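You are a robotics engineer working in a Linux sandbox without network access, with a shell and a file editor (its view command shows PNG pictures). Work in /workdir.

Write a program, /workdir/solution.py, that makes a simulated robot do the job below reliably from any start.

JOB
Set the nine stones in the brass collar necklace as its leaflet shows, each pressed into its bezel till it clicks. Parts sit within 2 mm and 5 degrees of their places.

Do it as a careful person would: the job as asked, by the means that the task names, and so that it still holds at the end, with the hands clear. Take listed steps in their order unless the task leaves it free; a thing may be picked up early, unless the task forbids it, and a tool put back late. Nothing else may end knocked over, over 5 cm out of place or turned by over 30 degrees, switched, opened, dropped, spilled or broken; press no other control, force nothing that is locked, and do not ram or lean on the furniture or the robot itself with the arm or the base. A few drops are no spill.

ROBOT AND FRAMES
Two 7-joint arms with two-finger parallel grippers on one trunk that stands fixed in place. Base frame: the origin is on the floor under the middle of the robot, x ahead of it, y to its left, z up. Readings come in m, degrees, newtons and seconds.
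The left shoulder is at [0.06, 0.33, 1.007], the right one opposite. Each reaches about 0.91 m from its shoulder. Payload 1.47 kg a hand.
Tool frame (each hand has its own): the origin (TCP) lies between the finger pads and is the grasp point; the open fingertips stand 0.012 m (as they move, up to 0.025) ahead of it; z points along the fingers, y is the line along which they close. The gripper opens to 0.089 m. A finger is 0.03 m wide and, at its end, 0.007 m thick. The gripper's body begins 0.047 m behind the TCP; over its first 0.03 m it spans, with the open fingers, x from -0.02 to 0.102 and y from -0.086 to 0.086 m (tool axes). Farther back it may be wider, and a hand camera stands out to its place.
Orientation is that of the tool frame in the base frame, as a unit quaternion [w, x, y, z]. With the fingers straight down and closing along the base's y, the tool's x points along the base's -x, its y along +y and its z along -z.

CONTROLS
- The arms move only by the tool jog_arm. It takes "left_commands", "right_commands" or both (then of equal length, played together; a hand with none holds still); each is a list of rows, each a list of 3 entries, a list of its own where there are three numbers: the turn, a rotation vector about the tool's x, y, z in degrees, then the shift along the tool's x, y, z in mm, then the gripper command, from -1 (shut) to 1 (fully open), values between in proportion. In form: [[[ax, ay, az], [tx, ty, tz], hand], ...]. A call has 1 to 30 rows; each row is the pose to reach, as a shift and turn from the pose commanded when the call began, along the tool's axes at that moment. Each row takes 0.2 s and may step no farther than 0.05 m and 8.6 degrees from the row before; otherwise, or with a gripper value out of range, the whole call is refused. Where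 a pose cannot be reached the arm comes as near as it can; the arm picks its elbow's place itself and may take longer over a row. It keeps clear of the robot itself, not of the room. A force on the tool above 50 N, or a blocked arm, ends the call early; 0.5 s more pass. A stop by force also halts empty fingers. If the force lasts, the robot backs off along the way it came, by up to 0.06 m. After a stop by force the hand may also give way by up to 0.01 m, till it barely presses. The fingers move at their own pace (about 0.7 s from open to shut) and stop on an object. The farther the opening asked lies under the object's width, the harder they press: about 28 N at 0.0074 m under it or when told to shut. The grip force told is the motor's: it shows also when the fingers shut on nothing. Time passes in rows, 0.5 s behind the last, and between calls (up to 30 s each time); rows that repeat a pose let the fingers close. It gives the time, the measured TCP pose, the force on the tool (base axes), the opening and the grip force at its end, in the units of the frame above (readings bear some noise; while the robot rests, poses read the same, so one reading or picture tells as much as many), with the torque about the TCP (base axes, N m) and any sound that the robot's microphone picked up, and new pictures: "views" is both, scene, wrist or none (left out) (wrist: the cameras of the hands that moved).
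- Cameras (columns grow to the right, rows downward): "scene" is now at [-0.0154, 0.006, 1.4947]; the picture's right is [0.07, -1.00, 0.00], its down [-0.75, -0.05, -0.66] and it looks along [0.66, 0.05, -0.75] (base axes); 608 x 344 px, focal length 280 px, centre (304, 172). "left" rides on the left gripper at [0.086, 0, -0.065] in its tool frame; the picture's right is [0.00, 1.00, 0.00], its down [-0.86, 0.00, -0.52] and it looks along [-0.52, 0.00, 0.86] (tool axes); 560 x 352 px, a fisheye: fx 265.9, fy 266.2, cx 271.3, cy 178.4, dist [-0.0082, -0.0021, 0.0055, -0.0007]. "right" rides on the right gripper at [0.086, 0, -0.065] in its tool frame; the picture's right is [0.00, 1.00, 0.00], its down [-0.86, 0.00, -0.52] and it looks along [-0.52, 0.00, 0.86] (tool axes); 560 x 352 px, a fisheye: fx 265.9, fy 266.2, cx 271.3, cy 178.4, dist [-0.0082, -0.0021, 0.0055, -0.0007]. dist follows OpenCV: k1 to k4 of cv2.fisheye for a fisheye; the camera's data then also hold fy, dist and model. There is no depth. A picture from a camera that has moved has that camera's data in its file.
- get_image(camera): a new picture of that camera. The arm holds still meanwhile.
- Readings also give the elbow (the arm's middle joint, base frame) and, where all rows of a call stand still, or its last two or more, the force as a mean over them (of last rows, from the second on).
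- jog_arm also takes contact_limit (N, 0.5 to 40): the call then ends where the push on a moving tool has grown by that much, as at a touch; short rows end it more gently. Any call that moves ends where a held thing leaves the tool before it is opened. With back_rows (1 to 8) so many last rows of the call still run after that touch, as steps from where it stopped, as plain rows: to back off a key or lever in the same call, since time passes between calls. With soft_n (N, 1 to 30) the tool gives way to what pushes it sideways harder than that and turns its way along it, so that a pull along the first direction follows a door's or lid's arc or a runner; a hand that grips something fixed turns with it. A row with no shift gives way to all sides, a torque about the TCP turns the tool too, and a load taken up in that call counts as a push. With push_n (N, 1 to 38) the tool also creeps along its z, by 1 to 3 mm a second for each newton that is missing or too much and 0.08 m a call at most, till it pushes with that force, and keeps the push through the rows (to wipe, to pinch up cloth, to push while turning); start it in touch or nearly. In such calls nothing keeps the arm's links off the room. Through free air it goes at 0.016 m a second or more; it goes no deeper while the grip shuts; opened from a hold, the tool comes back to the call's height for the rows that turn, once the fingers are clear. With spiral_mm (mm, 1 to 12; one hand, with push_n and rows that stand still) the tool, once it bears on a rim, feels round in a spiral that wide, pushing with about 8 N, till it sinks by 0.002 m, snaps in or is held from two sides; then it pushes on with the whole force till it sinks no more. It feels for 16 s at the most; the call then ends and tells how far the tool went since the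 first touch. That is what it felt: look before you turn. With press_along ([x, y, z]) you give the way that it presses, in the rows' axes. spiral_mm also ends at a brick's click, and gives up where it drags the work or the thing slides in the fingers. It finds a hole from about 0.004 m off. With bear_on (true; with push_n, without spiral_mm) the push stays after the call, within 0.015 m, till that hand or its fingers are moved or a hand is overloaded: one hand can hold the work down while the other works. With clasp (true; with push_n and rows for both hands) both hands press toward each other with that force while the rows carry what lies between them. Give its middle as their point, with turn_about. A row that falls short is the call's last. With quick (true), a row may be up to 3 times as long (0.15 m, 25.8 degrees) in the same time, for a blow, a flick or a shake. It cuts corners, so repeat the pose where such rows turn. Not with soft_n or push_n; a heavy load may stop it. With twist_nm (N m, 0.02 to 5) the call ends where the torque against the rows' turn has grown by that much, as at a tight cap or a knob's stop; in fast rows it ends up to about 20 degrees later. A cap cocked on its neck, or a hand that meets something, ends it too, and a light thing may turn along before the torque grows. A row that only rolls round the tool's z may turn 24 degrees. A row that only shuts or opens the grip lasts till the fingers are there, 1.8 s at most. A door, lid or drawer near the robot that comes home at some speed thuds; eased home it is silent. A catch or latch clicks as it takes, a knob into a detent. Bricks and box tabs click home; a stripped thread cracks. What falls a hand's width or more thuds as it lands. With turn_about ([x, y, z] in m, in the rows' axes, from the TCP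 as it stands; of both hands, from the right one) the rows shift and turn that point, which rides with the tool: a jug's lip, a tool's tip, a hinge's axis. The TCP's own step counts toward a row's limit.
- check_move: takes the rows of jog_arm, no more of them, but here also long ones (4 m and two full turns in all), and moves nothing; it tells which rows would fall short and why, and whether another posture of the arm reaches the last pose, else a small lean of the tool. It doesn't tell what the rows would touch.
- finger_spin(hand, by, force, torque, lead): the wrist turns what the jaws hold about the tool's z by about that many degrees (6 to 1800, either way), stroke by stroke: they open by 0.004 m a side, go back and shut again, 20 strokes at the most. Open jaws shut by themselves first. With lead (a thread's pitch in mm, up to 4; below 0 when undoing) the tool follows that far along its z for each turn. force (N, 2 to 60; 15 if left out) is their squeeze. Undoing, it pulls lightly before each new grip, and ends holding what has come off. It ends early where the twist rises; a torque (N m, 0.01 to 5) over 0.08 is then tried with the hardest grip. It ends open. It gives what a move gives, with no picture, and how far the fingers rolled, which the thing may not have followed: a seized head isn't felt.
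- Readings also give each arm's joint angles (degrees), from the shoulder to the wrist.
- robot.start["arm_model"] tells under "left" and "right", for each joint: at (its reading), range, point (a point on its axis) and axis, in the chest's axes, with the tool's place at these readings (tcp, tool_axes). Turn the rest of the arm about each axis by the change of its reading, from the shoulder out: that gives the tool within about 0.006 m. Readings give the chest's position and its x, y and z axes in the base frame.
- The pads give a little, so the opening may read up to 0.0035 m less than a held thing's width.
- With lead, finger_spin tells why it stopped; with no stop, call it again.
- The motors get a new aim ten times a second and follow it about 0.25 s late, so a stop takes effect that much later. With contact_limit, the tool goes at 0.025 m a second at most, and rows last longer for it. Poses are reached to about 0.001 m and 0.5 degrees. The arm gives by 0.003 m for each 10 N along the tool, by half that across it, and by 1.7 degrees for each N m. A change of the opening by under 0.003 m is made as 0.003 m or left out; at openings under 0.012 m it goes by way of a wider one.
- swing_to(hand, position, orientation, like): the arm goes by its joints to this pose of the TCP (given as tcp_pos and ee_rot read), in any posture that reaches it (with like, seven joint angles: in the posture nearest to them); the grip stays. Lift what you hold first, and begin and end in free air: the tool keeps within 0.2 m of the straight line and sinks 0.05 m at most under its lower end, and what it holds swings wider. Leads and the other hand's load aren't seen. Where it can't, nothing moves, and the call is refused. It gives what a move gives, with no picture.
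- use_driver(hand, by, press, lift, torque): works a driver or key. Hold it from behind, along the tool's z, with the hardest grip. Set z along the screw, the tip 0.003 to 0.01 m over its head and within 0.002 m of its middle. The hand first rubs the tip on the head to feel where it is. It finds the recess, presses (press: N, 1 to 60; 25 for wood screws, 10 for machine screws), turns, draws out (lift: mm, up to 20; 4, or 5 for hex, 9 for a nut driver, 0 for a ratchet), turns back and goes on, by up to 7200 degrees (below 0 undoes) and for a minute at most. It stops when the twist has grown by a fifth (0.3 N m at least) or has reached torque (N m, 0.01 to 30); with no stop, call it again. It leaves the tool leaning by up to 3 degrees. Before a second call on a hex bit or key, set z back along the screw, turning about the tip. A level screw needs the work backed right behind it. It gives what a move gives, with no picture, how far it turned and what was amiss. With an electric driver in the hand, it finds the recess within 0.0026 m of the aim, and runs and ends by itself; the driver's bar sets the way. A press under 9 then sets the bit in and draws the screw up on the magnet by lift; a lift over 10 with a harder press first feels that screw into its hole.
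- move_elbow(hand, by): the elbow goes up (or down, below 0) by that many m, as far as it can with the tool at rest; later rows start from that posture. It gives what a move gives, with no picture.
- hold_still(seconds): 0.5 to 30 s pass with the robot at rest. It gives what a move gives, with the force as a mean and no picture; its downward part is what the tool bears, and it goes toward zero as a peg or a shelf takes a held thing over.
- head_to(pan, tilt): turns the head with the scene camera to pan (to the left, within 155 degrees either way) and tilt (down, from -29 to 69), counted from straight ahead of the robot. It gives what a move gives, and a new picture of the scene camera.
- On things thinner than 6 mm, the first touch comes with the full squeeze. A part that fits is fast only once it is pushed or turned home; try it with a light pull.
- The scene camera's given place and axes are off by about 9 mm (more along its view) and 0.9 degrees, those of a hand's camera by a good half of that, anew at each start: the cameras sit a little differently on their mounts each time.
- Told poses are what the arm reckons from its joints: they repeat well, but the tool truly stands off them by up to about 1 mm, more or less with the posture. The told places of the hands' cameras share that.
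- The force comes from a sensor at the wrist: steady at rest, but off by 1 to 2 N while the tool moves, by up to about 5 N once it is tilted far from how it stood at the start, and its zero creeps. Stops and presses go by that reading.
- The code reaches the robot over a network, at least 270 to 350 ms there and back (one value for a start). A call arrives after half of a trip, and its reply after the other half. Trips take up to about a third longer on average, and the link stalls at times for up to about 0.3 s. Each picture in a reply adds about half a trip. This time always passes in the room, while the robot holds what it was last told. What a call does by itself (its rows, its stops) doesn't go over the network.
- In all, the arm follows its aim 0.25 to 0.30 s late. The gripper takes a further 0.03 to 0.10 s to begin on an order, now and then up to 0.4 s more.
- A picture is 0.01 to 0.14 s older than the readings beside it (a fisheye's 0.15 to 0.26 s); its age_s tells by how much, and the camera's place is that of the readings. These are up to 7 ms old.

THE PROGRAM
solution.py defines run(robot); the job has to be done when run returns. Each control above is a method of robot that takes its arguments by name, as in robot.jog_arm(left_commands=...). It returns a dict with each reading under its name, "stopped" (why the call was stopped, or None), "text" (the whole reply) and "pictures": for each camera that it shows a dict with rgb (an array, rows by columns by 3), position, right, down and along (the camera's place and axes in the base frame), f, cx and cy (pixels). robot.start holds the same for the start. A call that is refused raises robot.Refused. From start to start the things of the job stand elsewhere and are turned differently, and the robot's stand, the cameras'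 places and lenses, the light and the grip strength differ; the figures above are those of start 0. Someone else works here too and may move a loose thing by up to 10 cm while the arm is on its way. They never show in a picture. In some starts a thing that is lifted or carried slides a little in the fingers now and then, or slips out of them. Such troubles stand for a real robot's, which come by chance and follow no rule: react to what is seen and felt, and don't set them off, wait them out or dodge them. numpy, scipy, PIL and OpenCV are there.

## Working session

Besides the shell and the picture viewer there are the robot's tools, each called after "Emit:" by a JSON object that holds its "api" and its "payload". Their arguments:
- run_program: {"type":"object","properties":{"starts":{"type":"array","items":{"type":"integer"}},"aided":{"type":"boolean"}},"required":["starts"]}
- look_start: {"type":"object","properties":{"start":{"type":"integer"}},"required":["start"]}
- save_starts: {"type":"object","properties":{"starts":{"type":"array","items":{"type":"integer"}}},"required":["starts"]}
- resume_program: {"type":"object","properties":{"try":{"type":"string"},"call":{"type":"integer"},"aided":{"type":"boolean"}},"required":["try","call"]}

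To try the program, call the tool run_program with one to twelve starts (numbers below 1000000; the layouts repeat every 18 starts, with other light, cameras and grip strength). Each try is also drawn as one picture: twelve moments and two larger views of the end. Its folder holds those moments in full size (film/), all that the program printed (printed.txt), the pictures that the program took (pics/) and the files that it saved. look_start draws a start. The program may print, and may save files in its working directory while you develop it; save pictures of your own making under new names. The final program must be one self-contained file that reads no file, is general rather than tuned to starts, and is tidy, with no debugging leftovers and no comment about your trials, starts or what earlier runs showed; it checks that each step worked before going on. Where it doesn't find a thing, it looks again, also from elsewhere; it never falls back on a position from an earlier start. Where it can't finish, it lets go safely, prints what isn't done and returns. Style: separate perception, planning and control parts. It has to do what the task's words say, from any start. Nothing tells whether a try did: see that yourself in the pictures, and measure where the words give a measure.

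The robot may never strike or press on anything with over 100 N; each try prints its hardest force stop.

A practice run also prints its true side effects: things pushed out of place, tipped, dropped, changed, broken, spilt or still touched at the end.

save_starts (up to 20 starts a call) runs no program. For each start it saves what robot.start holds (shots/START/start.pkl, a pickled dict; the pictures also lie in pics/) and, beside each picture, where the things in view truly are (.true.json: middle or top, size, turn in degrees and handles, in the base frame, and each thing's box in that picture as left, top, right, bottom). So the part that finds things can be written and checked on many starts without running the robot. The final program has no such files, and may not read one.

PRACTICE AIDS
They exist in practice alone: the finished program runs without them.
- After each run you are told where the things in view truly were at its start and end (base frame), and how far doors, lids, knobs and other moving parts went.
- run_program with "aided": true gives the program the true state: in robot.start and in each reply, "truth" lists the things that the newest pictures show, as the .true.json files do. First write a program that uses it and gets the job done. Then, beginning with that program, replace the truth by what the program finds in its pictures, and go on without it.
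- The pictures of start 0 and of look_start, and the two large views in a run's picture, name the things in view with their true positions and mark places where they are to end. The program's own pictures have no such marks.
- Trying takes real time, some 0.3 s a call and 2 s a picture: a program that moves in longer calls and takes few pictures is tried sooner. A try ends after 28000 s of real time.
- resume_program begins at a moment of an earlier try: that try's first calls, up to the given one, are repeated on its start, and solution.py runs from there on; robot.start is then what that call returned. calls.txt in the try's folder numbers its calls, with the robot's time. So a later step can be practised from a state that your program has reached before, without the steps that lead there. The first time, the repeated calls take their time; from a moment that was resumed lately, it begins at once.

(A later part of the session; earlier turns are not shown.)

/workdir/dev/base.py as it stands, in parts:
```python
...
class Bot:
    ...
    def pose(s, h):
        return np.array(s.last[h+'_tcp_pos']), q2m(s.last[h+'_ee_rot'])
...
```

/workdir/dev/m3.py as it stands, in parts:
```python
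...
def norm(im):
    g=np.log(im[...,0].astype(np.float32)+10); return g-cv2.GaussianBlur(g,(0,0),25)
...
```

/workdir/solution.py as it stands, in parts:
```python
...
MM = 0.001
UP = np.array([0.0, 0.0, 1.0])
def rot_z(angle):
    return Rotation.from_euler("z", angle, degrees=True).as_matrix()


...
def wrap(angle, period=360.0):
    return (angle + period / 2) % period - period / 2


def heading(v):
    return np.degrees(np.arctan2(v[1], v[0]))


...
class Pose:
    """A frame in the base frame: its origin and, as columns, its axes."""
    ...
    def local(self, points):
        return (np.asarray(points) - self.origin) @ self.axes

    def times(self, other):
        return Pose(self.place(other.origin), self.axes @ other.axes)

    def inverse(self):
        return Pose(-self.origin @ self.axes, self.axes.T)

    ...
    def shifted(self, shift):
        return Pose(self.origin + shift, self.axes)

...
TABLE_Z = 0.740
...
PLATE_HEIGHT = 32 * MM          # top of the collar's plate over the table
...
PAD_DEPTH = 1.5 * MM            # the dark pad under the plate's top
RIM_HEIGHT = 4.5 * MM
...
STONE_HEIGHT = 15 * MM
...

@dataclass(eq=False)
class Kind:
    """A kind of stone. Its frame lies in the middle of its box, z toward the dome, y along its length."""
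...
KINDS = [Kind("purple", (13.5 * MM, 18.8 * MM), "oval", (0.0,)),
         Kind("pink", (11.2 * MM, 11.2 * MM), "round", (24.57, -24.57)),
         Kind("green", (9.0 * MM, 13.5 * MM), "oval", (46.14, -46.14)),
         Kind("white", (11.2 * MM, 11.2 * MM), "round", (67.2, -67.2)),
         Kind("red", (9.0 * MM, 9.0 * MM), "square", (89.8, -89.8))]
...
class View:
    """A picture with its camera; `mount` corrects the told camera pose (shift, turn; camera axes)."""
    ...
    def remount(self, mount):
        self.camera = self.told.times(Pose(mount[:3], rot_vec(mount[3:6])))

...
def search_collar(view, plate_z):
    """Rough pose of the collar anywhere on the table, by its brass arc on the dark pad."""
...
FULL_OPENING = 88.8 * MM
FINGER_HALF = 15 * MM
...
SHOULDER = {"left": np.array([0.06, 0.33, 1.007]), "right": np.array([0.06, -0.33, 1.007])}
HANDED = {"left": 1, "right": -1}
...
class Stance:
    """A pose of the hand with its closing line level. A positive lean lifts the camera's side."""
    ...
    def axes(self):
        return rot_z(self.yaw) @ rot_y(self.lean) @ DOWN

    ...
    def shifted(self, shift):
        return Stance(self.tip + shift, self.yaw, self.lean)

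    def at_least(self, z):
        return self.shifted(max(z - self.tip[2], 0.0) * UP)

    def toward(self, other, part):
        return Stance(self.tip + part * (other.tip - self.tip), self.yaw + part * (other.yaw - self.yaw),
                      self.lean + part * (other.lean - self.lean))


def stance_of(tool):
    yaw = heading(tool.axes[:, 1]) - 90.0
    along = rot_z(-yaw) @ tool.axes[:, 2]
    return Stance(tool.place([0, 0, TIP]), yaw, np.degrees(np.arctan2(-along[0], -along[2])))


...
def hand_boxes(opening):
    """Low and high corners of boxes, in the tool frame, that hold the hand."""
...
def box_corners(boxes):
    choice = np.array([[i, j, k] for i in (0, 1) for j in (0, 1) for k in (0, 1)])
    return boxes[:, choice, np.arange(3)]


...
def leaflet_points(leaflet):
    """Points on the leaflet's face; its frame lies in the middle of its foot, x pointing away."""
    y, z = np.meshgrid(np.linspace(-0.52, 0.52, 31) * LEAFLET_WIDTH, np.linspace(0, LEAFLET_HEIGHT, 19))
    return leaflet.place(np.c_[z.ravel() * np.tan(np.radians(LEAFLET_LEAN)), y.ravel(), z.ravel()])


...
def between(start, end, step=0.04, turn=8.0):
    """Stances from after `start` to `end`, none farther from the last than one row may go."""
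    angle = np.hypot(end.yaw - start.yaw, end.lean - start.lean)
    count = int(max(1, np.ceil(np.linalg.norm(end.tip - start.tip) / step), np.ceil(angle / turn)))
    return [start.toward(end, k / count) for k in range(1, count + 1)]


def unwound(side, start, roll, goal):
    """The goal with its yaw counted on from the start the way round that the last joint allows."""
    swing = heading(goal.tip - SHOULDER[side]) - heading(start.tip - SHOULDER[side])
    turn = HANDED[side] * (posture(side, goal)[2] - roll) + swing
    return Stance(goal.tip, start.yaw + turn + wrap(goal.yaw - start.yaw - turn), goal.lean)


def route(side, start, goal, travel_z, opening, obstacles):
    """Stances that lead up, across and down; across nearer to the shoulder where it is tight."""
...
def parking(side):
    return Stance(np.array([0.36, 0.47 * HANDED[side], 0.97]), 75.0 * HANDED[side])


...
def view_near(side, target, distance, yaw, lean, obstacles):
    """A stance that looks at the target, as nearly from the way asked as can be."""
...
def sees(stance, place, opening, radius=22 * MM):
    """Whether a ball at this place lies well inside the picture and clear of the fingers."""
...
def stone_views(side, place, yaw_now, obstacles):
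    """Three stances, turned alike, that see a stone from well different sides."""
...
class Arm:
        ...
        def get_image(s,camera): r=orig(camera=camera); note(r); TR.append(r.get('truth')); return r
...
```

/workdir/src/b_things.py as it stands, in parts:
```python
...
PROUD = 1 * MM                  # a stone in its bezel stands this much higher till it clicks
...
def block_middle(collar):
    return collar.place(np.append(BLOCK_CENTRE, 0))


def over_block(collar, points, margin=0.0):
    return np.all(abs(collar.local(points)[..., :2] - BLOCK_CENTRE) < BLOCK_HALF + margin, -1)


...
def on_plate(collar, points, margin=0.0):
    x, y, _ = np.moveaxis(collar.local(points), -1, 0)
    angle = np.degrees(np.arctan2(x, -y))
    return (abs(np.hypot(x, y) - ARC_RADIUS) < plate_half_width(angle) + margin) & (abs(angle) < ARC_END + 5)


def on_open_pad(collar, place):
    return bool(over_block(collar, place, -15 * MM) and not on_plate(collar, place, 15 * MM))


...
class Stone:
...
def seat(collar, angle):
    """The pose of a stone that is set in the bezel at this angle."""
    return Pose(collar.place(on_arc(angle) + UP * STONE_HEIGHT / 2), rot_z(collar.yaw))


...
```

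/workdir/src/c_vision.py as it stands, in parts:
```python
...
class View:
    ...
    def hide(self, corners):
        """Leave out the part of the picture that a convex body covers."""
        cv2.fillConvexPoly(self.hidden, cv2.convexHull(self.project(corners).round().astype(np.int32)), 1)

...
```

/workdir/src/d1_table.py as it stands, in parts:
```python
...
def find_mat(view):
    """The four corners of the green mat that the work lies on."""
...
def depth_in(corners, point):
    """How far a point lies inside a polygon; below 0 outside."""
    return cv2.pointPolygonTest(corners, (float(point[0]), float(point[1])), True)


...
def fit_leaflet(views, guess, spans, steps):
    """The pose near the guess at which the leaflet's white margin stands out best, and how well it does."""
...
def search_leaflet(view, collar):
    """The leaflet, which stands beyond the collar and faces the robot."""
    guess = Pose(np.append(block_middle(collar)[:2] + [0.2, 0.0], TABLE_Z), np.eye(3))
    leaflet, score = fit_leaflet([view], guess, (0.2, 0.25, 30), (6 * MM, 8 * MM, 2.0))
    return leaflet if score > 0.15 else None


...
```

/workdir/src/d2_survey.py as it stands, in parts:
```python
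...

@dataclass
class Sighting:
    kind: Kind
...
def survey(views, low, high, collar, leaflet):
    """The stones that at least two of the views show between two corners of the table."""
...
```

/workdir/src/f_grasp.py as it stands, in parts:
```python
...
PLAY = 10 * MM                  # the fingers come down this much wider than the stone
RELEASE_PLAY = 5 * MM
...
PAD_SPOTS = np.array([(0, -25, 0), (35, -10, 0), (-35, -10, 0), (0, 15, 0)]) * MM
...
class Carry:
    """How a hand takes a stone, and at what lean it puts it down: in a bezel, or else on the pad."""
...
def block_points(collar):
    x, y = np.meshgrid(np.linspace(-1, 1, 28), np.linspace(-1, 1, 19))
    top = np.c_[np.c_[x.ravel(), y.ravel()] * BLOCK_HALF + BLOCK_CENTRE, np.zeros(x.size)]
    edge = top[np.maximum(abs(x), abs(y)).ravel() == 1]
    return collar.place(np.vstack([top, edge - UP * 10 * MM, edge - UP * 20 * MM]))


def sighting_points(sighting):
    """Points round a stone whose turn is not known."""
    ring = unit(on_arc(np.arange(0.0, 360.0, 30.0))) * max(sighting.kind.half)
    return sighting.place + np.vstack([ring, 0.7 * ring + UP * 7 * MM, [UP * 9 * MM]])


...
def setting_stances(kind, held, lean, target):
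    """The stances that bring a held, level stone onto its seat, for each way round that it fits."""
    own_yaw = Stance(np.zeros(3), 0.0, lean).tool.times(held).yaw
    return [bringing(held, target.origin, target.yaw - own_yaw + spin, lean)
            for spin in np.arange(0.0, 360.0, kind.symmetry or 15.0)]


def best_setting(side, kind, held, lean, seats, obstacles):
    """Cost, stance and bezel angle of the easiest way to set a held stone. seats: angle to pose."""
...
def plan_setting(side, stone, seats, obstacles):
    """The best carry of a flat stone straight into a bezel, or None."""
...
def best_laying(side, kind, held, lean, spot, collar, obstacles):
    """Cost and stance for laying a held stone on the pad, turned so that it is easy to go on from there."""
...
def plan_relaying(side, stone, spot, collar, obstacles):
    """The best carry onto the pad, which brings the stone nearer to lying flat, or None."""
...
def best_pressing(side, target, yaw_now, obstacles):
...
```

```bash
cd /workdir && cat > src/g_control.py <<'EOF'
# ======================================================================================
# Control
# ======================================================================================

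TOUCH = 4.0                     # newtons
PRESS_FORCES = (5, 10, 16, 22, 28, 34, 40, 45, 47)
STIFFNESS = 1.7 / MM            # of the arm, downward (N/m)
SIDE_GIVE = 0.25 * MM           # of the arm, sideways (m/N)


class Trouble(Exception):
    """A step did not work; the job looks again and goes on from what it sees."""


class Arm:
    """One arm with its gripper and its camera."""

    def __init__(self, robot, side):
        self.robot, self.side = robot, side
        self.reply = robot.start
        self.aim = self.tool                # the pose that the arm is told to hold
        self.grip = 1.0
        self.mount = np.zeros(6)
        self.clicks = 0

    def read(self, name):
        return np.array(self.reply[f"{self.side}_{name}"], float)

    @property
    def tool(self):
        w, x, y, z = self.read("ee_rot")
        return Pose(self.read("tcp_pos"), Rotation.from_quat([x, y, z, w]).as_matrix())

    @property
    def stance(self):
        return stance_of(self.tool)

    @property
    def opening(self):
        return float(self.read("opening"))

    @property
    def holding(self):
        return self.grip == -1.0 and self.opening > 9 * MM

    def jog(self, poses, **options):
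        """One call through these tool poses; gives the reason if it was stopped."""
        rows = [[Rotation.from_matrix(self.aim.axes.T @ pose.axes).as_rotvec(degrees=True).tolist(),
                 (self.aim.local(pose.origin) / MM).tolist(), self.grip] for pose in poses]
        try:
            self.reply = self.robot.jog_arm(**{f"{self.side}_commands": rows}, **options)
        except self.robot.Refused as refusal:
            raise Trouble(f"a move was refused: {refusal}") from refusal
        self.clicks += any(line.startswith("heard") and ("snap" in line or "click" in line)
                           for line in self.reply["text"].splitlines())
        self.aim = self.tool if self.reply["stopped"] or "push_n" in options else poses[-1]
        return self.reply["stopped"]

    def follow(self, stances):
        poses = [stance.tool for stance in stances + stances[-1:]]
        for first in range(0, len(poses), 25):
            stopped = self.jog(poses[first:first + 25])
            if stopped:
                raise Trouble(stopped)
        if np.linalg.norm(self.tool.origin - self.aim.origin) > 4 * MM:
            self.aim = self.tool
            raise Trouble(f"the {self.side} arm fell short")

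    def beside(self, goal):
        """The goal with its yaw counted the short way round from the present one."""
        yaw = stance_of(self.aim).yaw
        return Stance(goal.tip, yaw + wrap(goal.yaw - yaw), goal.lean)

    def move(self, goal, step=20 * MM):
        self.follow(between(stance_of(self.aim), self.beside(goal), step))

    def rise(self, z):
        if self.stance.tip[2] < z - 2 * MM:
            self.move(stance_of(self.aim).at_least(z))

    def travel(self, goal, travel_z, obstacles):
        start = stance_of(self.aim)
        goal = unwound(self.side, start, self.read("joint angles")[6], goal)
        self.follow(route(self.side, start, goal, travel_z, self.opening, obstacles))

    def feel(self, goal, slow):
        """Go straight to the goal, slowly for the last part; says whether a touch ended the move."""
        goal = self.beside(goal)
        for _ in range(4):
            start, before = stance_of(self.aim), self.tool.origin
            distance = np.linalg.norm(goal.tip - start.tip)
            brake = start.toward(goal, max(1 - slow / max(distance, 1e-6), 0))
            stances = between(start, brake, max(5 * MM, distance / 14)) + between(brake, goal, max(1.3 * MM, slow / 13))
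            stopped = self.jog([stance.tool for stance in stances + [goal]], contact_limit=TOUCH)
            if not stopped:
                return False
            if "as much as was asked" not in stopped:
                raise Trouble(stopped)
            if np.linalg.norm(self.tool.origin - before) < 0.8 * MM:
                break
        return True

    def set_opening(self, opening):
        """An opening of 0 shuts the fingers with their full force."""
        self.grip = float(np.clip(2 * opening / FULL_OPENING - 1, -1, 1))
        self.jog([self.aim] * 3)

    def press(self):
        """Push straight down from a touch, harder step by step, till it clicks; says whether it did."""
        clicks, rest, force = self.clicks, self.read("ft_force"), np.zeros(3)
        slack = self.aim.origin - self.tool.origin
        for goal in PRESS_FORCES:
            stretch = self.aim.origin - self.tool.origin - slack + SIDE_GIVE * force * [1, 1, 0]
            stretch = stretch * goal / force[2] if force[2] > 0.45 * goal else stretch - UP * (goal - force[2]) / STIFFNESS
            step = self.tool.origin + slack + stretch - self.aim.origin
            step *= min(1.0, 6 * MM / np.linalg.norm(step))
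            stopped = self.jog([self.aim.shifted(step * part) for part in (0.33, 0.67, 1, 1, 1)])
            force = self.read("ft_force") - rest
            if stopped or self.clicks > clicks:
                break
        return self.clicks > clicks

    def look(self):
        view = View(self.robot.get_image(camera=self.side)["pictures"][self.side], self.mount)
        if self.opening > 70 * MM:
            for corners in box_corners(hand_boxes(self.opening)[4:]):
                view.hide(self.tool.place(corners))
        return view


EOF
cat > src/h_job.py <<'EOF'
# ======================================================================================
# The job
# ======================================================================================

TRAVEL_Z = TABLE_Z + PLATE_HEIGHT + STONE_HEIGHT + 21 * MM      # fingertips; a held stone clears set ones
LOOKOUT_Z = TABLE_Z + 0.1
# Where a hand looks over its half of the table from: aim (from the middle, outward), yaw and lean.
OVERVIEWS = (((0.0, 0.31), 70, 20), ((0.04, 0.22), 40, 15), ((0.1, 0.06), 5, -5), ((-0.06, 0.06), 30, 10))
CALIBRATION_TURNS = ((40, -10), (100, 20), (160, -10), (210, 25), (260, 0))
ATTEMPTS = 16                   # for each stone


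class Job:
    """What the robot knows of the table, and the steps that it takes."""

    def __init__(self, robot):
        self.robot = robot
        self.arms = {side: Arm(robot, side) for side in HANDED}
        self.collar = self.leaflet = self.mat = self.middle = None
        self.loose = []             # sightings of stones that are not set
        self.done = []              # kind and bezel angle of the stones that are
        self.searches = 0           # since the last stone was set

    # ------------------------------------------------------------------------ the table as known

    def seats(self, kind):
        return {angle: seat(self.collar, angle) for angle in kind.bezel_angles if (kind, angle) not in self.done}

    def furniture(self):
        return np.vstack([leaflet_points(self.leaflet), block_points(self.collar)])

    def obstacles(self):
        return np.vstack([self.furniture()] + [sighting_points(sighting) for sighting in self.loose]
                         + [seat(self.collar, angle).place(kind.points[::3]) for kind, angle in self.done])

    def pad_spot(self):
        spots = self.collar.place(PAD_SPOTS - UP * PAD_DEPTH)
        return max(spots, key=lambda spot: min([60 * MM] + [np.linalg.norm(s.place - spot) for s in self.loose]))

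    def note_stones(self, views, low, high):
        """Replace what is known of the loose stones between two corners by what the views show."""
        def inside(place):
            return np.all(place[:2] > low[:2]) and np.all(place[:2] < high[:2])

        taken = [seat(self.collar, angle).origin for _, angle in self.done]
        seen = [s for s in survey(views, low - 30 * MM, high + 30 * MM, self.collar, self.leaflet)
                if inside(s.place) and all(np.linalg.norm(s.place - place) > 14 * MM for place in taken)]
        self.loose = [s for s in self.loose if not inside(s.place)] + seen

    def candidate(self, kind):
        """The likeliest loose stone of this kind; things off the mat count only after a vain search."""
        border = -15 * MM if self.searches < 3 else -0.12
        options = [s for s in self.loose if s.kind is kind and depth_in(self.mat, s.place) > border]
        return max(options, default=None, key=lambda s: min(s.strength, 0.25) + 0.02 * over_block(self.collar, s.place)
                   + 0.01 * s.strength + min(depth_in(self.mat, s.place), 0))

    # ------------------------------------------------------------------------ looking

    def travel(self, arm, goal, travel_z=TRAVEL_Z):
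        if goal is None:
            raise Trouble(f"the {arm.side} hand has no way there")
        arm.travel(goal, travel_z, leaflet_points(self.leaflet))

    def park(self, arm):
        if np.linalg.norm(arm.stance.tip - parking(arm.side).tip) > 0.02:
            self.travel(arm, parking(arm.side), LOOKOUT_Z)

    def take_turn(self, side):
        """The arm of this side, with the other one out of its way."""
        self.park(self.arms["left" if side == "right" else "right"])
        return self.arms[side]

    def look_from(self, arm, target, distance, yaw, lean):
        self.travel(arm, view_near(arm.side, target, distance, yaw, lean, self.furniture()), TRAVEL_Z + 20 * MM)
        return arm.look()

    def look_at_table(self):
        """Find the collar, the mat and the leaflet with the head's camera."""
        for arm in self.arms.values():
            arm.travel(parking(arm.side), parking(arm.side).tip[2], np.zeros((0, 3)))
        for pan, tilt in ((0, 50), (12, 42), (-12, 42), (0, 60)):
            view = View(self.robot.head_to(pan=pan, tilt=tilt)["pictures"]["scene"])
            self.collar, self.mat = search_collar(view, TABLE_Z + PLATE_HEIGHT), find_mat(view)
            self.leaflet = self.collar and search_leaflet(view, self.collar)
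            if self.leaflet and self.mat is not None:
                self.middle = np.append(block_middle(self.collar)[:2], TABLE_Z)
                return
        raise Trouble("the collar and its leaflet are not in sight")

    def overview(self, arm):
        handed, turn = HANDED[arm.side], self.searches // 2
        shift = rot_z(130.0 * turn)[:2, 0] * 0.07 * min(turn, 1)
        views = [self.look_from(arm, self.middle + np.append((aim + shift) * [1, handed], 0), 0.36, yaw * handed, lean)
                 for aim, yaw, lean in OVERVIEWS]
        self.note_leaflet(views)
        return views

    def note_leaflet(self, views):
        leaflet, score = fit_leaflet(views, self.leaflet, (0.045, 0.045, 5), (3 * MM, 3 * MM, 1.0))
        if score < 0.25:
            leaflet, score = fit_leaflet(views, self.leaflet, (0.12, 0.12, 20), (5 * MM, 6 * MM, 2.0))
        if score > 0.25:
            self.leaflet = leaflet

    def note_half(self, arm, views):
        low, high = self.mat.min(0) - 0.12, self.mat.max(0) + 0.12
        (low if arm.side == "left" else high)[1] = self.middle[1] - HANDED[arm.side] * 0.04
        self.note_stones(views, low, high)

    def note_collar(self, view):
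        """Fit the collar in this picture, where it was or wherever it now is; says whether it was found."""
        level = TABLE_Z + PLATE_HEIGHT
        collar, agreeing = fit_collar(view, Pose(np.append(self.collar.origin[:2], level), rot_z(self.collar.yaw)), (8, 4, 2, 2))
        if agreeing < 110:
            rough = search_collar(view, level)
            collar, agreeing = max((collar, agreeing), fit_collar(view, rough, (14, 8, 4, 2, 2)) if rough else (None, 0),
                                   key=lambda fit: fit[1])
        if agreeing >= 70:
            self.collar = Pose(collar.origin, rot_z(collar.yaw))
        return agreeing >= 70

    def find_collar(self, arm):
        for distance, turn in ((0.22, 0), (0.34, 0), (0.34, 60), (0.4, -60)):
            view = self.look_from(arm, block_middle(self.collar), distance, arm.stance.yaw + turn, 10.0)
            if self.note_collar(view):
                return view
        raise Trouble("the collar is not in sight")

    def calibrate_camera(self, arm):
        """Work out how the hand's camera sits, from views round the collar."""
        best = (np.inf, arm.mount, self.collar)
        for round_ in range(4):
            middle = block_middle(self.collar)
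            facing = heading(middle - SHOULDER[arm.side]) + 7.0 * round_
            views = [self.look_from(arm, middle, 0.215, facing + turn * HANDED[arm.side], lean)
                     for turn, lean in CALIBRATION_TURNS]
            rough = search_collar(views[-1], TABLE_Z + PLATE_HEIGHT) or self.collar
            mount, self.collar, worst = calibrate(views, rough)
            best = min(best, (worst, mount, self.collar), key=lambda result: result[0])
            if best[0] < (1.5 + round_) * MM:
                _, arm.mount, self.collar = best
                return
        raise Trouble(f"the {arm.side} camera's views of the collar do not agree")

    def get_bearings(self):
        self.look_at_table()
        for side in ("right", "left"):
            arm = self.take_turn(side)
            views = self.overview(arm)
            self.calibrate_camera(arm)
            for view in views:
                view.remount(arm.mount)
            self.note_leaflet(views)
            offset = block_middle(self.collar) - self.middle
            if side == "right" and np.linalg.norm(offset[:2]) < 35 * MM:
                self.mat = (self.mat + offset[:2]).astype(np.float32)
            self.note_half(arm, views)

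    def search(self):
        """Look over half of the table again: first the half that a hand is at, then the other."""
        arm = self.take_turn(max(self.arms, key=lambda side: (np.linalg.norm(
            self.arms[side].stance.tip - parking(side).tip) > 0.02) != bool(self.searches and self.searched == side)))
        views = self.overview(arm)
        self.note_collar(views[-1])
        self.note_half(arm, views)
        self.searches, self.searched = self.searches + 1, arm.side

    def examine(self, sighting):
        """Look at a stone from close by; gives it, and takes it off the list of sightings."""
        place = sighting.place
        sides = sorted(HANDED, key=lambda side: np.linalg.norm(place - SHOULDER[side])
                       + 0.06 * (np.linalg.norm(self.arms[side].stance.tip - parking(side).tip) < 0.02))
        self.loose.remove(sighting)
        arm = self.take_turn(sides[0])
        arm.set_opening(FULL_OPENING)
        views = []
        for stance in stone_views(arm.side, place, arm.stance.yaw, self.furniture()) or [None]:
            self.travel(arm, stance, stance.tip[2] if views else TRAVEL_Z)
            views.append(arm.look())
        self.note_stones(views, place - 60 * MM, place + 60 * MM)
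        near = [s for s in self.loose if s.kind is sighting.kind and np.linalg.norm(s.place - place) < 15 * MM]
        if not near:
            raise Trouble(f"the {sighting.kind.name} stone is not where it was")
        self.loose.remove(near[0])
        stone = locate_stone(views, sighting.kind, near[0].place, self.collar)
        if stone is None:
            raise Trouble(f"what lies there is not the {sighting.kind.name} stone")
        return arm, stone

    # ------------------------------------------------------------------------ handling

    def plan(self, arm, stone):
        """Straight into a bezel if that can be done, else by way of the pad."""
        sides = [arm.side, "left" if arm.side == "right" else "right"]
        obstacles, carries = self.obstacles(), []
        if stone.flat:
            for side in sides:
                carries.append(plan_setting(side, stone, self.seats(stone.kind), obstacles))
                if carries[-1] and carries[-1].cost < 6:
                    return carries[-1]
        if not (any(carries) and on_open_pad(self.collar, stone.pose.origin)):
            for side in sides:
                carries.append(plan_relaying(side, stone, self.pad_spot(), self.collar, obstacles))
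                if carries[-1] and carries[-1].cost < 12:
                    break
        carry = min(filter(None, carries), default=None, key=lambda carry: carry.cost + 8 * (not carry.into_bezel))
        if carry is None:
            raise Trouble(f"neither hand can take the {stone.kind.name} stone where it lies")
        return carry

    def pick(self, arm, stone, stance):
        """Take the stone and lift it; gives its pose in the tool frame, or None if it is fast."""
        arm.rise(TRAVEL_Z)
        width = stone.width(stance.axes[:, 1])
        arm.set_opening(width + PLAY)
        self.travel(arm, stance.shifted(UP * 18 * MM))
        seen = check_stone(arm.look(), stone)
        if seen is None or np.linalg.norm(seen.origin - stone.pose.origin) > 3 * MM:
            raise Trouble(f"the {stone.kind.name} stone has moved")
        stance = stance.shifted(seen.origin - stone.pose.origin)
        if arm.feel(stance, slow=18 * MM):
            if arm.stance.tip[2] > stance.tip[2] + 2.5 * MM:
                raise Trouble("something is in the way of the fingers")
            arm.move(arm.stance.shifted(UP * 0.5 * MM))
        held = arm.tool.inverse().times(seen)
        arm.set_opening(0.0)
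        if not arm.holding or (stone.flat and abs(arm.opening - width) > 4 * MM):
            arm.set_opening(width + PLAY)
            raise Trouble(f"the fingers missed the {stone.kind.name} stone")
        if on_plate(self.collar, seen.origin) and arm.feel(arm.stance.shifted(UP * 8 * MM), slow=8 * MM):
            arm.set_opening(width + RELEASE_PLAY)
            return None
        arm.rise(TRAVEL_Z)
        return Pose(held.origin * [1, 0, 1], held.axes) if stone.flat else held

    def lay_down(self, arm, kind, held, lean):
        """Lay the held stone on the pad."""
        for _ in range(4):
            before = self.pad_spot()
            stance = best_laying(arm.side, kind, held, lean, before, self.collar, self.obstacles())[1]
            self.travel(arm, stance and stance.at_least(TRAVEL_Z + FINGER_HALF * abs(np.sin(np.radians(lean)))))
            if not self.note_collar(arm.look()):
                self.find_collar(arm)
            if np.linalg.norm(self.pad_spot() - before) < 6 * MM:
                break
        else:
            raise Trouble("the collar does not stay in one place")
        self.travel(arm, stance.shifted(UP * 20 * MM))
        if not arm.feel(stance.shifted(-UP * 7 * MM), slow=14 * MM) or not arm.holding:
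            raise Trouble(f"the {kind.name} stone did not come down on the pad")
        place = arm.tool.place(held.origin)
        arm.set_opening(arm.opening + PLAY)
        self.loose.append(Sighting(kind, np.append(place[:2], self.collar.origin[2] + 7 * MM), 1.0))
        arm.rise(TRAVEL_Z)

    def line_up(self, arm, kind, held, lean):
        """Hold the stone over a bezel, as the camera sees both; gives the stance down in it, the bezel and the hold."""
        for _ in range(4):
            _, stance, angle = best_setting(arm.side, kind, held, lean, self.seats(kind), self.obstacles())
            if stance is None:
                return None
            self.travel(arm, stance.at_least(TRAVEL_Z))
            view = arm.look()
            if not self.note_collar(view):
                self.find_collar(arm)
                continue
            seen = check_stone(view, Stone(kind, arm.tool.times(held)))
            if seen is None or np.linalg.norm(seen.origin - arm.tool.place(held.origin)) > 2.5 * MM:
                return None
            seen = arm.tool.inverse().times(seen)
            final = min(setting_stances(kind, seen, lean, seat(self.collar, angle)),
                        key=lambda option: abs(wrap(option.yaw - stance.yaw)))
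            if np.linalg.norm(final.tip - stance.tip) < 5 * MM and abs(wrap(final.yaw - stance.yaw)) < 12:
                return final, angle
        return None

    def insert(self, arm, kind, held, lean):
        """Bring the held stone down into a bezel and let go; gives the bezel's angle, or None."""
        for attempt in range(3):
            lined_up = self.line_up(arm, kind, held, lean)
            if lined_up is None:
                return None
            stance, angle = lined_up
            arm.move(stance.shifted(UP * (STONE_HEIGHT + 2 * MM)))
            touched = arm.feel(stance.shifted(-UP * 3 * MM), slow=11 * MM)
            if touched and PROUD + 1.5 * MM < arm.stance.tip[2] - stance.tip[2] < RIM_HEIGHT + 2 * MM:
                arm.jog([arm.aim] * 3, push_n=8, spiral_mm=3, press_along=(-UP @ arm.aim.axes).tolist())
            if touched and arm.holding and abs(arm.stance.tip[2] - stance.tip[2] - PROUD) < 1.5 * MM:
                arm.set_opening(arm.opening + RELEASE_PLAY)
                arm.rise(TRAVEL_Z)
                return angle
            arm.rise(TRAVEL_Z)
            if not arm.holding:
                raise Trouble(f"the {kind.name} stone slipped out of the fingers")
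        return None

    def press_home(self, arm, kind, angle):
        """Press the stone that lies in this bezel with the shut fingertips till it clicks."""
        arm.rise(TRAVEL_Z)
        arm.set_opening(0.0)
        self.loose.append(Sighting(kind, seat(self.collar, angle).origin, 1.0))
        stance = best_pressing(arm.side, seat(self.collar, angle), arm.stance.yaw, self.furniture())
        self.travel(arm, stance and stance.at_least(TRAVEL_Z))
        clicks = arm.clicks
        if not arm.feel(stance.shifted(-UP * 4 * MM), slow=9 * MM) or abs(arm.stance.tip[2] - stance.tip[2]) > 2.5 * MM:
            raise Trouble(f"the {kind.name} stone is not down in its bezel")
        if arm.clicks == clicks and not arm.press():
            raise Trouble(f"the {kind.name} stone did not click")
        self.loose.pop()
        self.done.append((kind, angle))
        arm.rise(TRAVEL_Z)

    def bezel_under(self, stone):
        """The angle of the free bezel that the stone lies in, or None."""
        for angle, target in self.seats(stone.kind).items():
            if stone.pose.tilt < 12 and np.linalg.norm(stone.pose.origin - target.origin - UP * PROUD) < 2.5 * MM:
                return angle
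        return None

    def work_on(self, kind):
        """One step toward setting a stone of this kind."""
        sighting = self.candidate(kind)
        if sighting is None:
            self.search()
            return
        arm, stone = self.examine(sighting)
        angle = self.bezel_under(stone)
        if angle is None:
            carry = self.plan(arm, stone)
            arm = self.take_turn(carry.side)
            held = self.pick(arm, stone, carry.pick)
            angle = self.insert(arm, kind, held, carry.put.lean) if carry.into_bezel else None
            if angle is None:
                self.lay_down(arm, kind, held, carry.put.lean)
                return
        self.press_home(arm, kind, angle)

    def recover(self):
        for arm in self.arms.values():
            arm.aim = arm.tool
            arm.rise(TRAVEL_Z)

    def set_stone(self, kind):
        count, self.searches = len(self.done), 0
        for _ in range(ATTEMPTS):
            try:
                self.work_on(kind)
            except Trouble as trouble:
                print(trouble)
                self.recover()
            if len(self.done) > count:
                return
        raise Trouble(f"a {kind.name} stone could not be set")


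def run(robot):
    job = Job(robot)
    try:
        job.get_bearings()
        for kind in KINDS:
            for _ in kind.bezel_angles:
                job.set_stone(kind)
    except Trouble as trouble:
        print(f"Not done: {trouble}")
    for arm in job.arms.values():
        job.park(arm)
EOF
cat > dev/trace.py <<'EOF'


# ---- dev tracing (not part of the final program)
import pickle, functools, traceback
np.set_printoptions(precision=1, suppress=True, linewidth=200)
LOG=[]; OUT=open('trace.txt','w'); NOW={'t':0,'truth':{}, 'job':None,'n':0}
def say(*a): print('[%d %.0f]'%(NOW['n'],NOW['t']),*a,file=OUT,flush=True)
def mm(p): return np.round(np.asarray(p)*1000,1)
class Proxy:
    def __init__(s,r): s._r=r; s.start=r.start; s.Refused=r.Refused
    def __getattr__(s,n):
        f=getattr(s._r,n)
        def g(**k):
            r=f(**k); NOW['t']=r.get('time_s',NOW['t']); NOW['n']+=1
            if r.get('truth'): NOW['truth']=r['truth']
            if r.get('pictures'): NOW['pic']=r['pictures']
            extra=[l for l in r['text'].split('\n') if l and not l.startswith(('left','right','chest','head','time','stops so far','truth'))]
            if n=='jog_arm':
                side='left' if 'left_commands' in k else 'right'; opts={a:b for a,b in k.items() if 'commands' not in a}
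                if opts or extra or np.linalg.norm(r[side+'_ft_force'])>4.5:
                    say('    jog',side[0],list(opts),mm(r[side+'_tcp_pos']),'F',r[side+'_ft_force'],'op',r[side+'_opening'],[e.replace('the force on the tool changed by as much as was asked; the commanded pose now lies on the row\'s line, as far along as the tool got','touch')[:260] for e in extra])
            return r
        return g
def desc(x):
    if isinstance(x,Arm): return x.side[0]
    if isinstance(x,Kind): return x.name
    if isinstance(x,Pose): return 'P(%s y%.1f t%.1f)'%(mm(x.origin),x.yaw,x.tilt)
    if isinstance(x,Stance): return 'S(%s y%.1f l%.1f)'%(mm(x.tip),wrap(x.yaw),x.lean)
    if isinstance(x,Stone): return 'Stone(%s %s flat=%s low %.1f)'%(x.kind.name,desc(x.pose),x.flat,x.lowest*1000)
    if isinstance(x,Sighting): return '%s%s%.2f'%(x.kind.name,mm(x.place).round(),x.strength)
    if isinstance(x,Carry): return 'Carry(%.1f %s %s -> %s %s)'%(x.cost,x.side,desc(x.pick),desc(x.put),'bezel' if x.into_bezel else 'pad')
    if isinstance(x,(tuple,list)): return '('+', '.join(desc(y) for y in x if not isinstance(y,(View,Job)))+')'
    if isinstance(x,View): return 'view'
    if isinstance(x,np.ndarray): return str(mm(x)) if x.size<7 else 'arr'
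    if isinstance(x,(float,np.floating)): return '%.4g'%x
    return str(x)
def traced(f,name,pre=True,args=True):
    @functools.wraps(f)
    def g(*a,**k):
        if pre: say('>',name,desc(a) if args else '')
        r=f(*a,**k)
        if r is not None or not pre: say('  =',name,desc(r))
        return r
    return g
for n in 'examine pick lay_down insert press_home search find_collar'.split(): setattr(Job,n,traced(getattr(Job,n),n))
for n in 'plan line_up'.split(): setattr(Job,n,traced(getattr(Job,n),n,False))
calibrate=traced(calibrate,'calibrate',False)
_fc=fit_collar
def fit_collar(v,g,*a,**k):
    r=_fc(v,g,*a,**k)
    if 'slack' not in k: say('    collar',desc(r[0]),r[1],'moved',mm(r[0].origin-g.origin),'%.2f'%wrap(r[0].yaw-g.yaw))
    return r
_fs=fit_stone
def fit_stone(*a,**k):
    r=_fs(*a,**k); NOW.setdefault('ag',[]).append((round(r[0].tilt),round(float(r[1]),2))); return r
_cs=check_stone
def check_stone(v,st,*a,**k):
    NOW['ag']=[]; r=_cs(v,st,*a,**k); LOG[-1]['check']=(st.kind.name,st.pose.origin,st.pose.axes,None if r is None else (r.origin,r.axes))
    say('    check pic',len(LOG)-1,None if r is None else (mm((r.origin-st.pose.origin)@rot_z(NOW['yaw'])),round(wrap(r.yaw-st.pose.yaw),1)),[a for _,a in NOW['ag']]); return r
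_ls=locate_stone
def locate_stone(vs,kind,place,collar):
    NOW['ag']=[]; r=_ls(vs,kind,place,collar); T=[t for t in NOW['truth'] if kind.name in t['name'] and t['name'].endswith('stone')]
    t=min(T,key=lambda t:np.linalg.norm(place-t['centre']),default=None)
    LOG[-1]['locate']=(kind.name,place,collar.origin,collar.axes)
    say('    locate pic',len(LOG)-1,NOW['ag'],'TRUE',t and (t['centre'],t['yaw'],t['tilt'])); return r
_look=Arm.look
def look(s):
    v=_look(s); NOW['yaw']=s.stance.yaw; LOG.append(dict(pic=NOW['pic'][s.side],side=s.side,tool=(s.tool.origin,s.tool.axes),opening=s.opening,mount=s.mount.copy(),truth=NOW['truth'],n=NOW['n'])); return v
Arm.look=look
_ns=Job.note_stones
def note_stones(s,*a):
    old=list(s.loose); _ns(s,*a); say('    seen',desc([x for x in s.loose if not any(x is o for o in old)]))
Job.note_stones=note_stones
_so=Arm.set_opening
def set_opening(s,o): _so(s,o); say('    opening %.1f -> %.1f'%(o*1000,s.opening*1000),desc(s.stance))
Arm.set_opening=set_opening
_tr=Trouble.__init__
def _ti(s,*a): Exception.__init__(s,*a); say('!! TROUBLE',*a)
Trouble.__init__=_ti
_run=run
def run(robot):
    try: _run(Proxy(robot))
    except Exception: say(traceback.format_exc()); raise
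    finally: say('END'); pickle.dump(LOG,open('log.pkl','wb'))
EOF
sed -i 's/^@dataclass\nclass Sighting/XX/' src/d2_survey.py; python3 - <<'EOF'
s=open('/workdir/src/d2_survey.py').read()
s=s.replace("@dataclass\nclass Sighting","@dataclass(eq=False)\nclass Sighting")
open('/workdir/src/d2_survey.py','w').write(s)
EOF
cat > build.sh <<'EOF'
#!/bin/sh
# ./build.sh [final]
cd /workdir
if [ "$1" = final ]; then cat src/[a-h]*.py > solution.py; else cat src/[a-h]*.py dev/trace.py > solution.py; fi
python3 -m py_compile solution.py && wc -l solution.py
EOF
chmod +x build.sh; ./build.sh
```

```text
1811 solution.py
```

Emit:
{"api": "run_program", "payload": {"starts": [1,3,14,0], "aided": true}}

```text
start 1: the program ran to its end; ended at 394 s after 224 calls; force stops 0; side effects: stone is still touched; picture: runs/009_start1/film.png
truly, at the start (base frame, m): brass collar on its setting block middle [0.569, -0.043, 0.758], turned -86.0 degrees; square red stone middle [0.509, 0.188, 0.753], turned 99.0 degrees; round white stone middle [0.56, -0.227, 0.753], turned -96.0 degrees; oval green stone middle [0.479, -0.236, 0.753], turned -8.0 degrees; round pink stone middle [0.625, 0.184, 0.751], turned 78.0 degrees; large purple stone middle [0.559, 0.25, 0.753], turned -25.0 degrees; round pink stone middle [0.482, -0.288, 0.753], turned 17.0 degrees; oval green stone middle [0.473, 0.166, 0.753], turned 140.0 degrees; round white stone middle [0.477, 0.254, 0.753], turned -23.0 degrees; square red stone middle [0.597, -0.235, 0.753], turned -169.0 degrees; blue stone board middle [0.575, -0.272, 0.743], turned -92.0 degrees; grey stone board middle [0.528, 0.239, 0.743], turned -79.0 degrees; necklace leaflet middle [0.826, -0.026, 0.873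], turned -99.0 degrees
truly, at the end (base frame, m): brass collar on its setting block middle [0.569, -0.043, 0.758], turned -86.0 degrees; square red stone middle [0.509, 0.188, 0.753], turned 99.0 degrees; round white stone middle [0.56, -0.227, 0.753], turned -96.0 degrees; oval green stone middle [0.479, -0.236, 0.753], turned -8.0 degrees; round pink stone middle [0.358, 0.466, 0.975], turned -125.0 degrees; large purple stone middle [0.511, -0.046, 0.779], turned -88.0 degrees; round pink stone middle [0.523, -0.086, 0.779], turned 28.0 degrees; oval green stone middle [0.473, 0.166, 0.753], turned 140.0 degrees; round white stone middle [0.477, 0.254, 0.753], turned -23.0 degrees; square red stone middle [0.597, -0.235, 0.753], turned -169.0 degrees; grey stone board middle [0.528, 0.239, 0.743], turned -79.0 degrees; blue stone board middle [0.575, -0.272, 0.743], turned -92.0 degrees; crank handle middle [0.665, 0.479, 0.759], turned -90.0 degrees; empty yellow core middle [0.735, 0.51, 0.771], turned -90.0 degrees
the left arm fell short
the left arm fell short
the left arm fell short
the left arm fell short
the left arm fell short
the left arm fell short
Not done: a pink stone could not be set

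start 3: the program ran to its end; ended at 949 s after 449 calls; force stops 0; side effects: none; picture: runs/009_start3/film.png
truly, at the start (base frame, m): brass collar on its setting block middle [0.472, 0.094, 0.758], turned 25.0 degrees; square red stone middle [0.443, 0.36, 0.753], turned 67.0 degrees; round white stone middle [0.401, -0.115, 0.753], turned -147.0 degrees; oval green stone middle [0.474, -0.098, 0.753], turned -161.0 degrees; round pink stone middle [0.432, 0.29, 0.753], turned -90.0 degrees; large purple stone middle [0.474, 0.275, 0.753], turned 1.0 degrees; round pink stone middle [0.589, -0.179, 0.753], turned 112.0 degrees; oval green stone middle [0.545, 0.264, 0.753], turned -48.0 degrees; round white stone middle [0.612, 0.364, 0.751], turned -122.0 degrees; square red stone middle [0.498, -0.186, 0.753], turned 27.0 degrees; grey stone board middle [0.5, 0.32, 0.743], turned -90.0 degrees; blue stone board middle [0.503, -0.156, 0.743], turned -87.0 degrees; crank handle middle [0.615, 0.579, 0.759], turned -90.0 degrees
truly, at the end (base frame, m): brass collar on its setting block middle [0.468, 0.089, 0.758], turned 26.0 degrees; square red stone middle [0.54, 0.165, 0.779], turned 26.0 degrees; round white stone middle [0.386, 0.051, 0.779], turned -116.0 degrees; oval green stone middle [0.417, 0.033, 0.779], turned 28.0 degrees; round pink stone middle [0.526, 0.063, 0.779], turned -33.0 degrees; large purple stone middle [0.493, 0.037, 0.779], turned -155.0 degrees; round pink stone middle [0.453, 0.027, 0.779], turned 118.0 degrees; oval green stone middle [0.544, 0.095, 0.779], turned -155.0 degrees; round white stone middle [0.548, 0.131, 0.779], turned 161.0 degrees; square red stone middle [0.364, 0.079,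 0.779], turned 26.0 degrees; grey stone board middle [0.5, 0.32, 0.743], turned -90.0 degrees; crank handle middle [0.615, 0.579, 0.759], turned -90.0 degrees; spindle cap middle [0.685, 0.55, 0.747], turned 90.0 degrees; empty yellow core middle [0.685, 0.61, 0.771], turned -90.0 degrees; blue stone board middle [0.503, -0.156, 0.743], turned -87.0 degrees
stopped in row 8 (right hand): the held thing left the tool; the commanded pose is now the measured one
stopped in row 18 (left hand): the held thing left the tool; the commanded pose is now the measured one
the left arm fell short

start 14: the program ran to its end; ended at 522 s after 283 calls; force stops 0; side effects: stone on the floor; picture: runs/009_start14/film.png
truly, at the start (base frame, m): brass collar on its setting block middle [0.585, 0.123, 0.758], turned 160.0 degrees; square red stone middle [0.731, 0.328, 0.747], turned -3.0 degrees; round white stone middle [0.709, -0.086, 0.751], turned 70.0 degrees; oval green stone middle [0.525, -0.131, 0.747], turned -17.0 degrees; round pink stone middle [0.526, 0.408, 0.753], turned -28.0 degrees; large purple stone middle [0.521, 0.322, 0.753], turned -65.0 degrees; round pink stone middle [0.531, -0.194, 0.747], turned 111.0 degrees; oval green stone middle [0.622, 0.408, 0.753], turned 140.0 degrees; round white stone middle [0.639, 0.312, 0.753], turned -76.0 degrees; square red stone middle [0.667, -0.123, 0.753], turned 83.0 degrees; blue stone board middle [0.66, -0.151, 0.743], turned -97.0 degrees; grey stone board middle [0.6, 0.376, 0.743], turned -93.0 degrees
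truly, at the end (base frame, m): brass collar on its setting block middle [0.585, 0.123, 0.758], turned 160.0 degrees; round white stone middle [0.709, -0.086, 0.751], turned 70.0 degrees; oval green stone middle [0.525, -0.131, 0.747], turned -17.0 degrees; round pink stone middle [0.564, 0.183, 0.779], turned 77.0 degrees; large purple stone middle [0.605, 0.178, 0.779], turned -21.0 degrees; oval green stone middle [0.622, 0.408, 0.753], turned 140.0 degrees; square red stone middle [0.667, -0.123, 0.753], turned 83.0 degrees; grey stone board middle [0.6, 0.376, 0.743], turned -93.0 degrees
the right arm fell short
stopped in row 7 (left hand): the held thing left the tool; the commanded pose is now the measured one
the pink stone did not click
Not done: a pink stone could not be set

start 0: the program ran to its end; ended at 507 s after 295 calls; force stops 0; side effects: stone is still touched; picture: runs/009_start0/film.png
truly, at the start (base frame, m): brass collar on its setting block middle [0.645, 0.011, 0.758], turned 2.0 degrees; square red stone middle [0.599, 0.209, 0.752], turned -17.0 degrees; round white stone middle [0.605, -0.291, 0.753], turned 168.0 degrees; oval green stone middle [0.621, -0.245, 0.753], turned 3.0 degrees; round pink stone middle [0.684, 0.338, 0.753], turned 43.0 degrees; large purple stone middle [0.537, 0.346, 0.751], turned -102.0 degrees; round pink stone middle [0.617, -0.174, 0.752], turned -165.0 degrees; oval green stone middle [0.751, 0.26, 0.753], turned 51.0 degrees; round white stone middle [0.7, 0.296, 0.753], turned -67.0 degrees; square red stone middle [0.758, -0.195, 0.751], turned 117.0 degrees
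truly, at the end (base frame, m): brass collar on its setting block middle [0.645, 0.011, 0.758], turned 2.0 degrees; square red stone middle [0.599, 0.209, 0.752], turned -17.0 degrees; round white stone middle [0.605, -0.291, 0.753], turned 168.0 degrees; oval green stone middle [0.621, -0.245, 0.753], turned 3.0 degrees; round pink stone middle [0.688, -0.037, 0.779], turned 85.0 degrees; large purple stone middle [0.648, -0.047, 0.779], turned -178.0 degrees; round pink stone middle [0.362, -0.476, 0.975], turned -127.0 degrees; round white stone middle [0.7, 0.296, 0.753], turned -67.0 degrees; square red stone middle [0.758, -0.195, 0.751], turned 117.0 degrees; grey stone board middle [0.649, 0.283, 0.743], turned -85.0 degrees; blue stone board middle [0.655, -0.251, 0.743], turned -100.0 degrees
the right arm fell short
the right arm fell short
the right arm fell short
Not done: a pink stone could not be set
```

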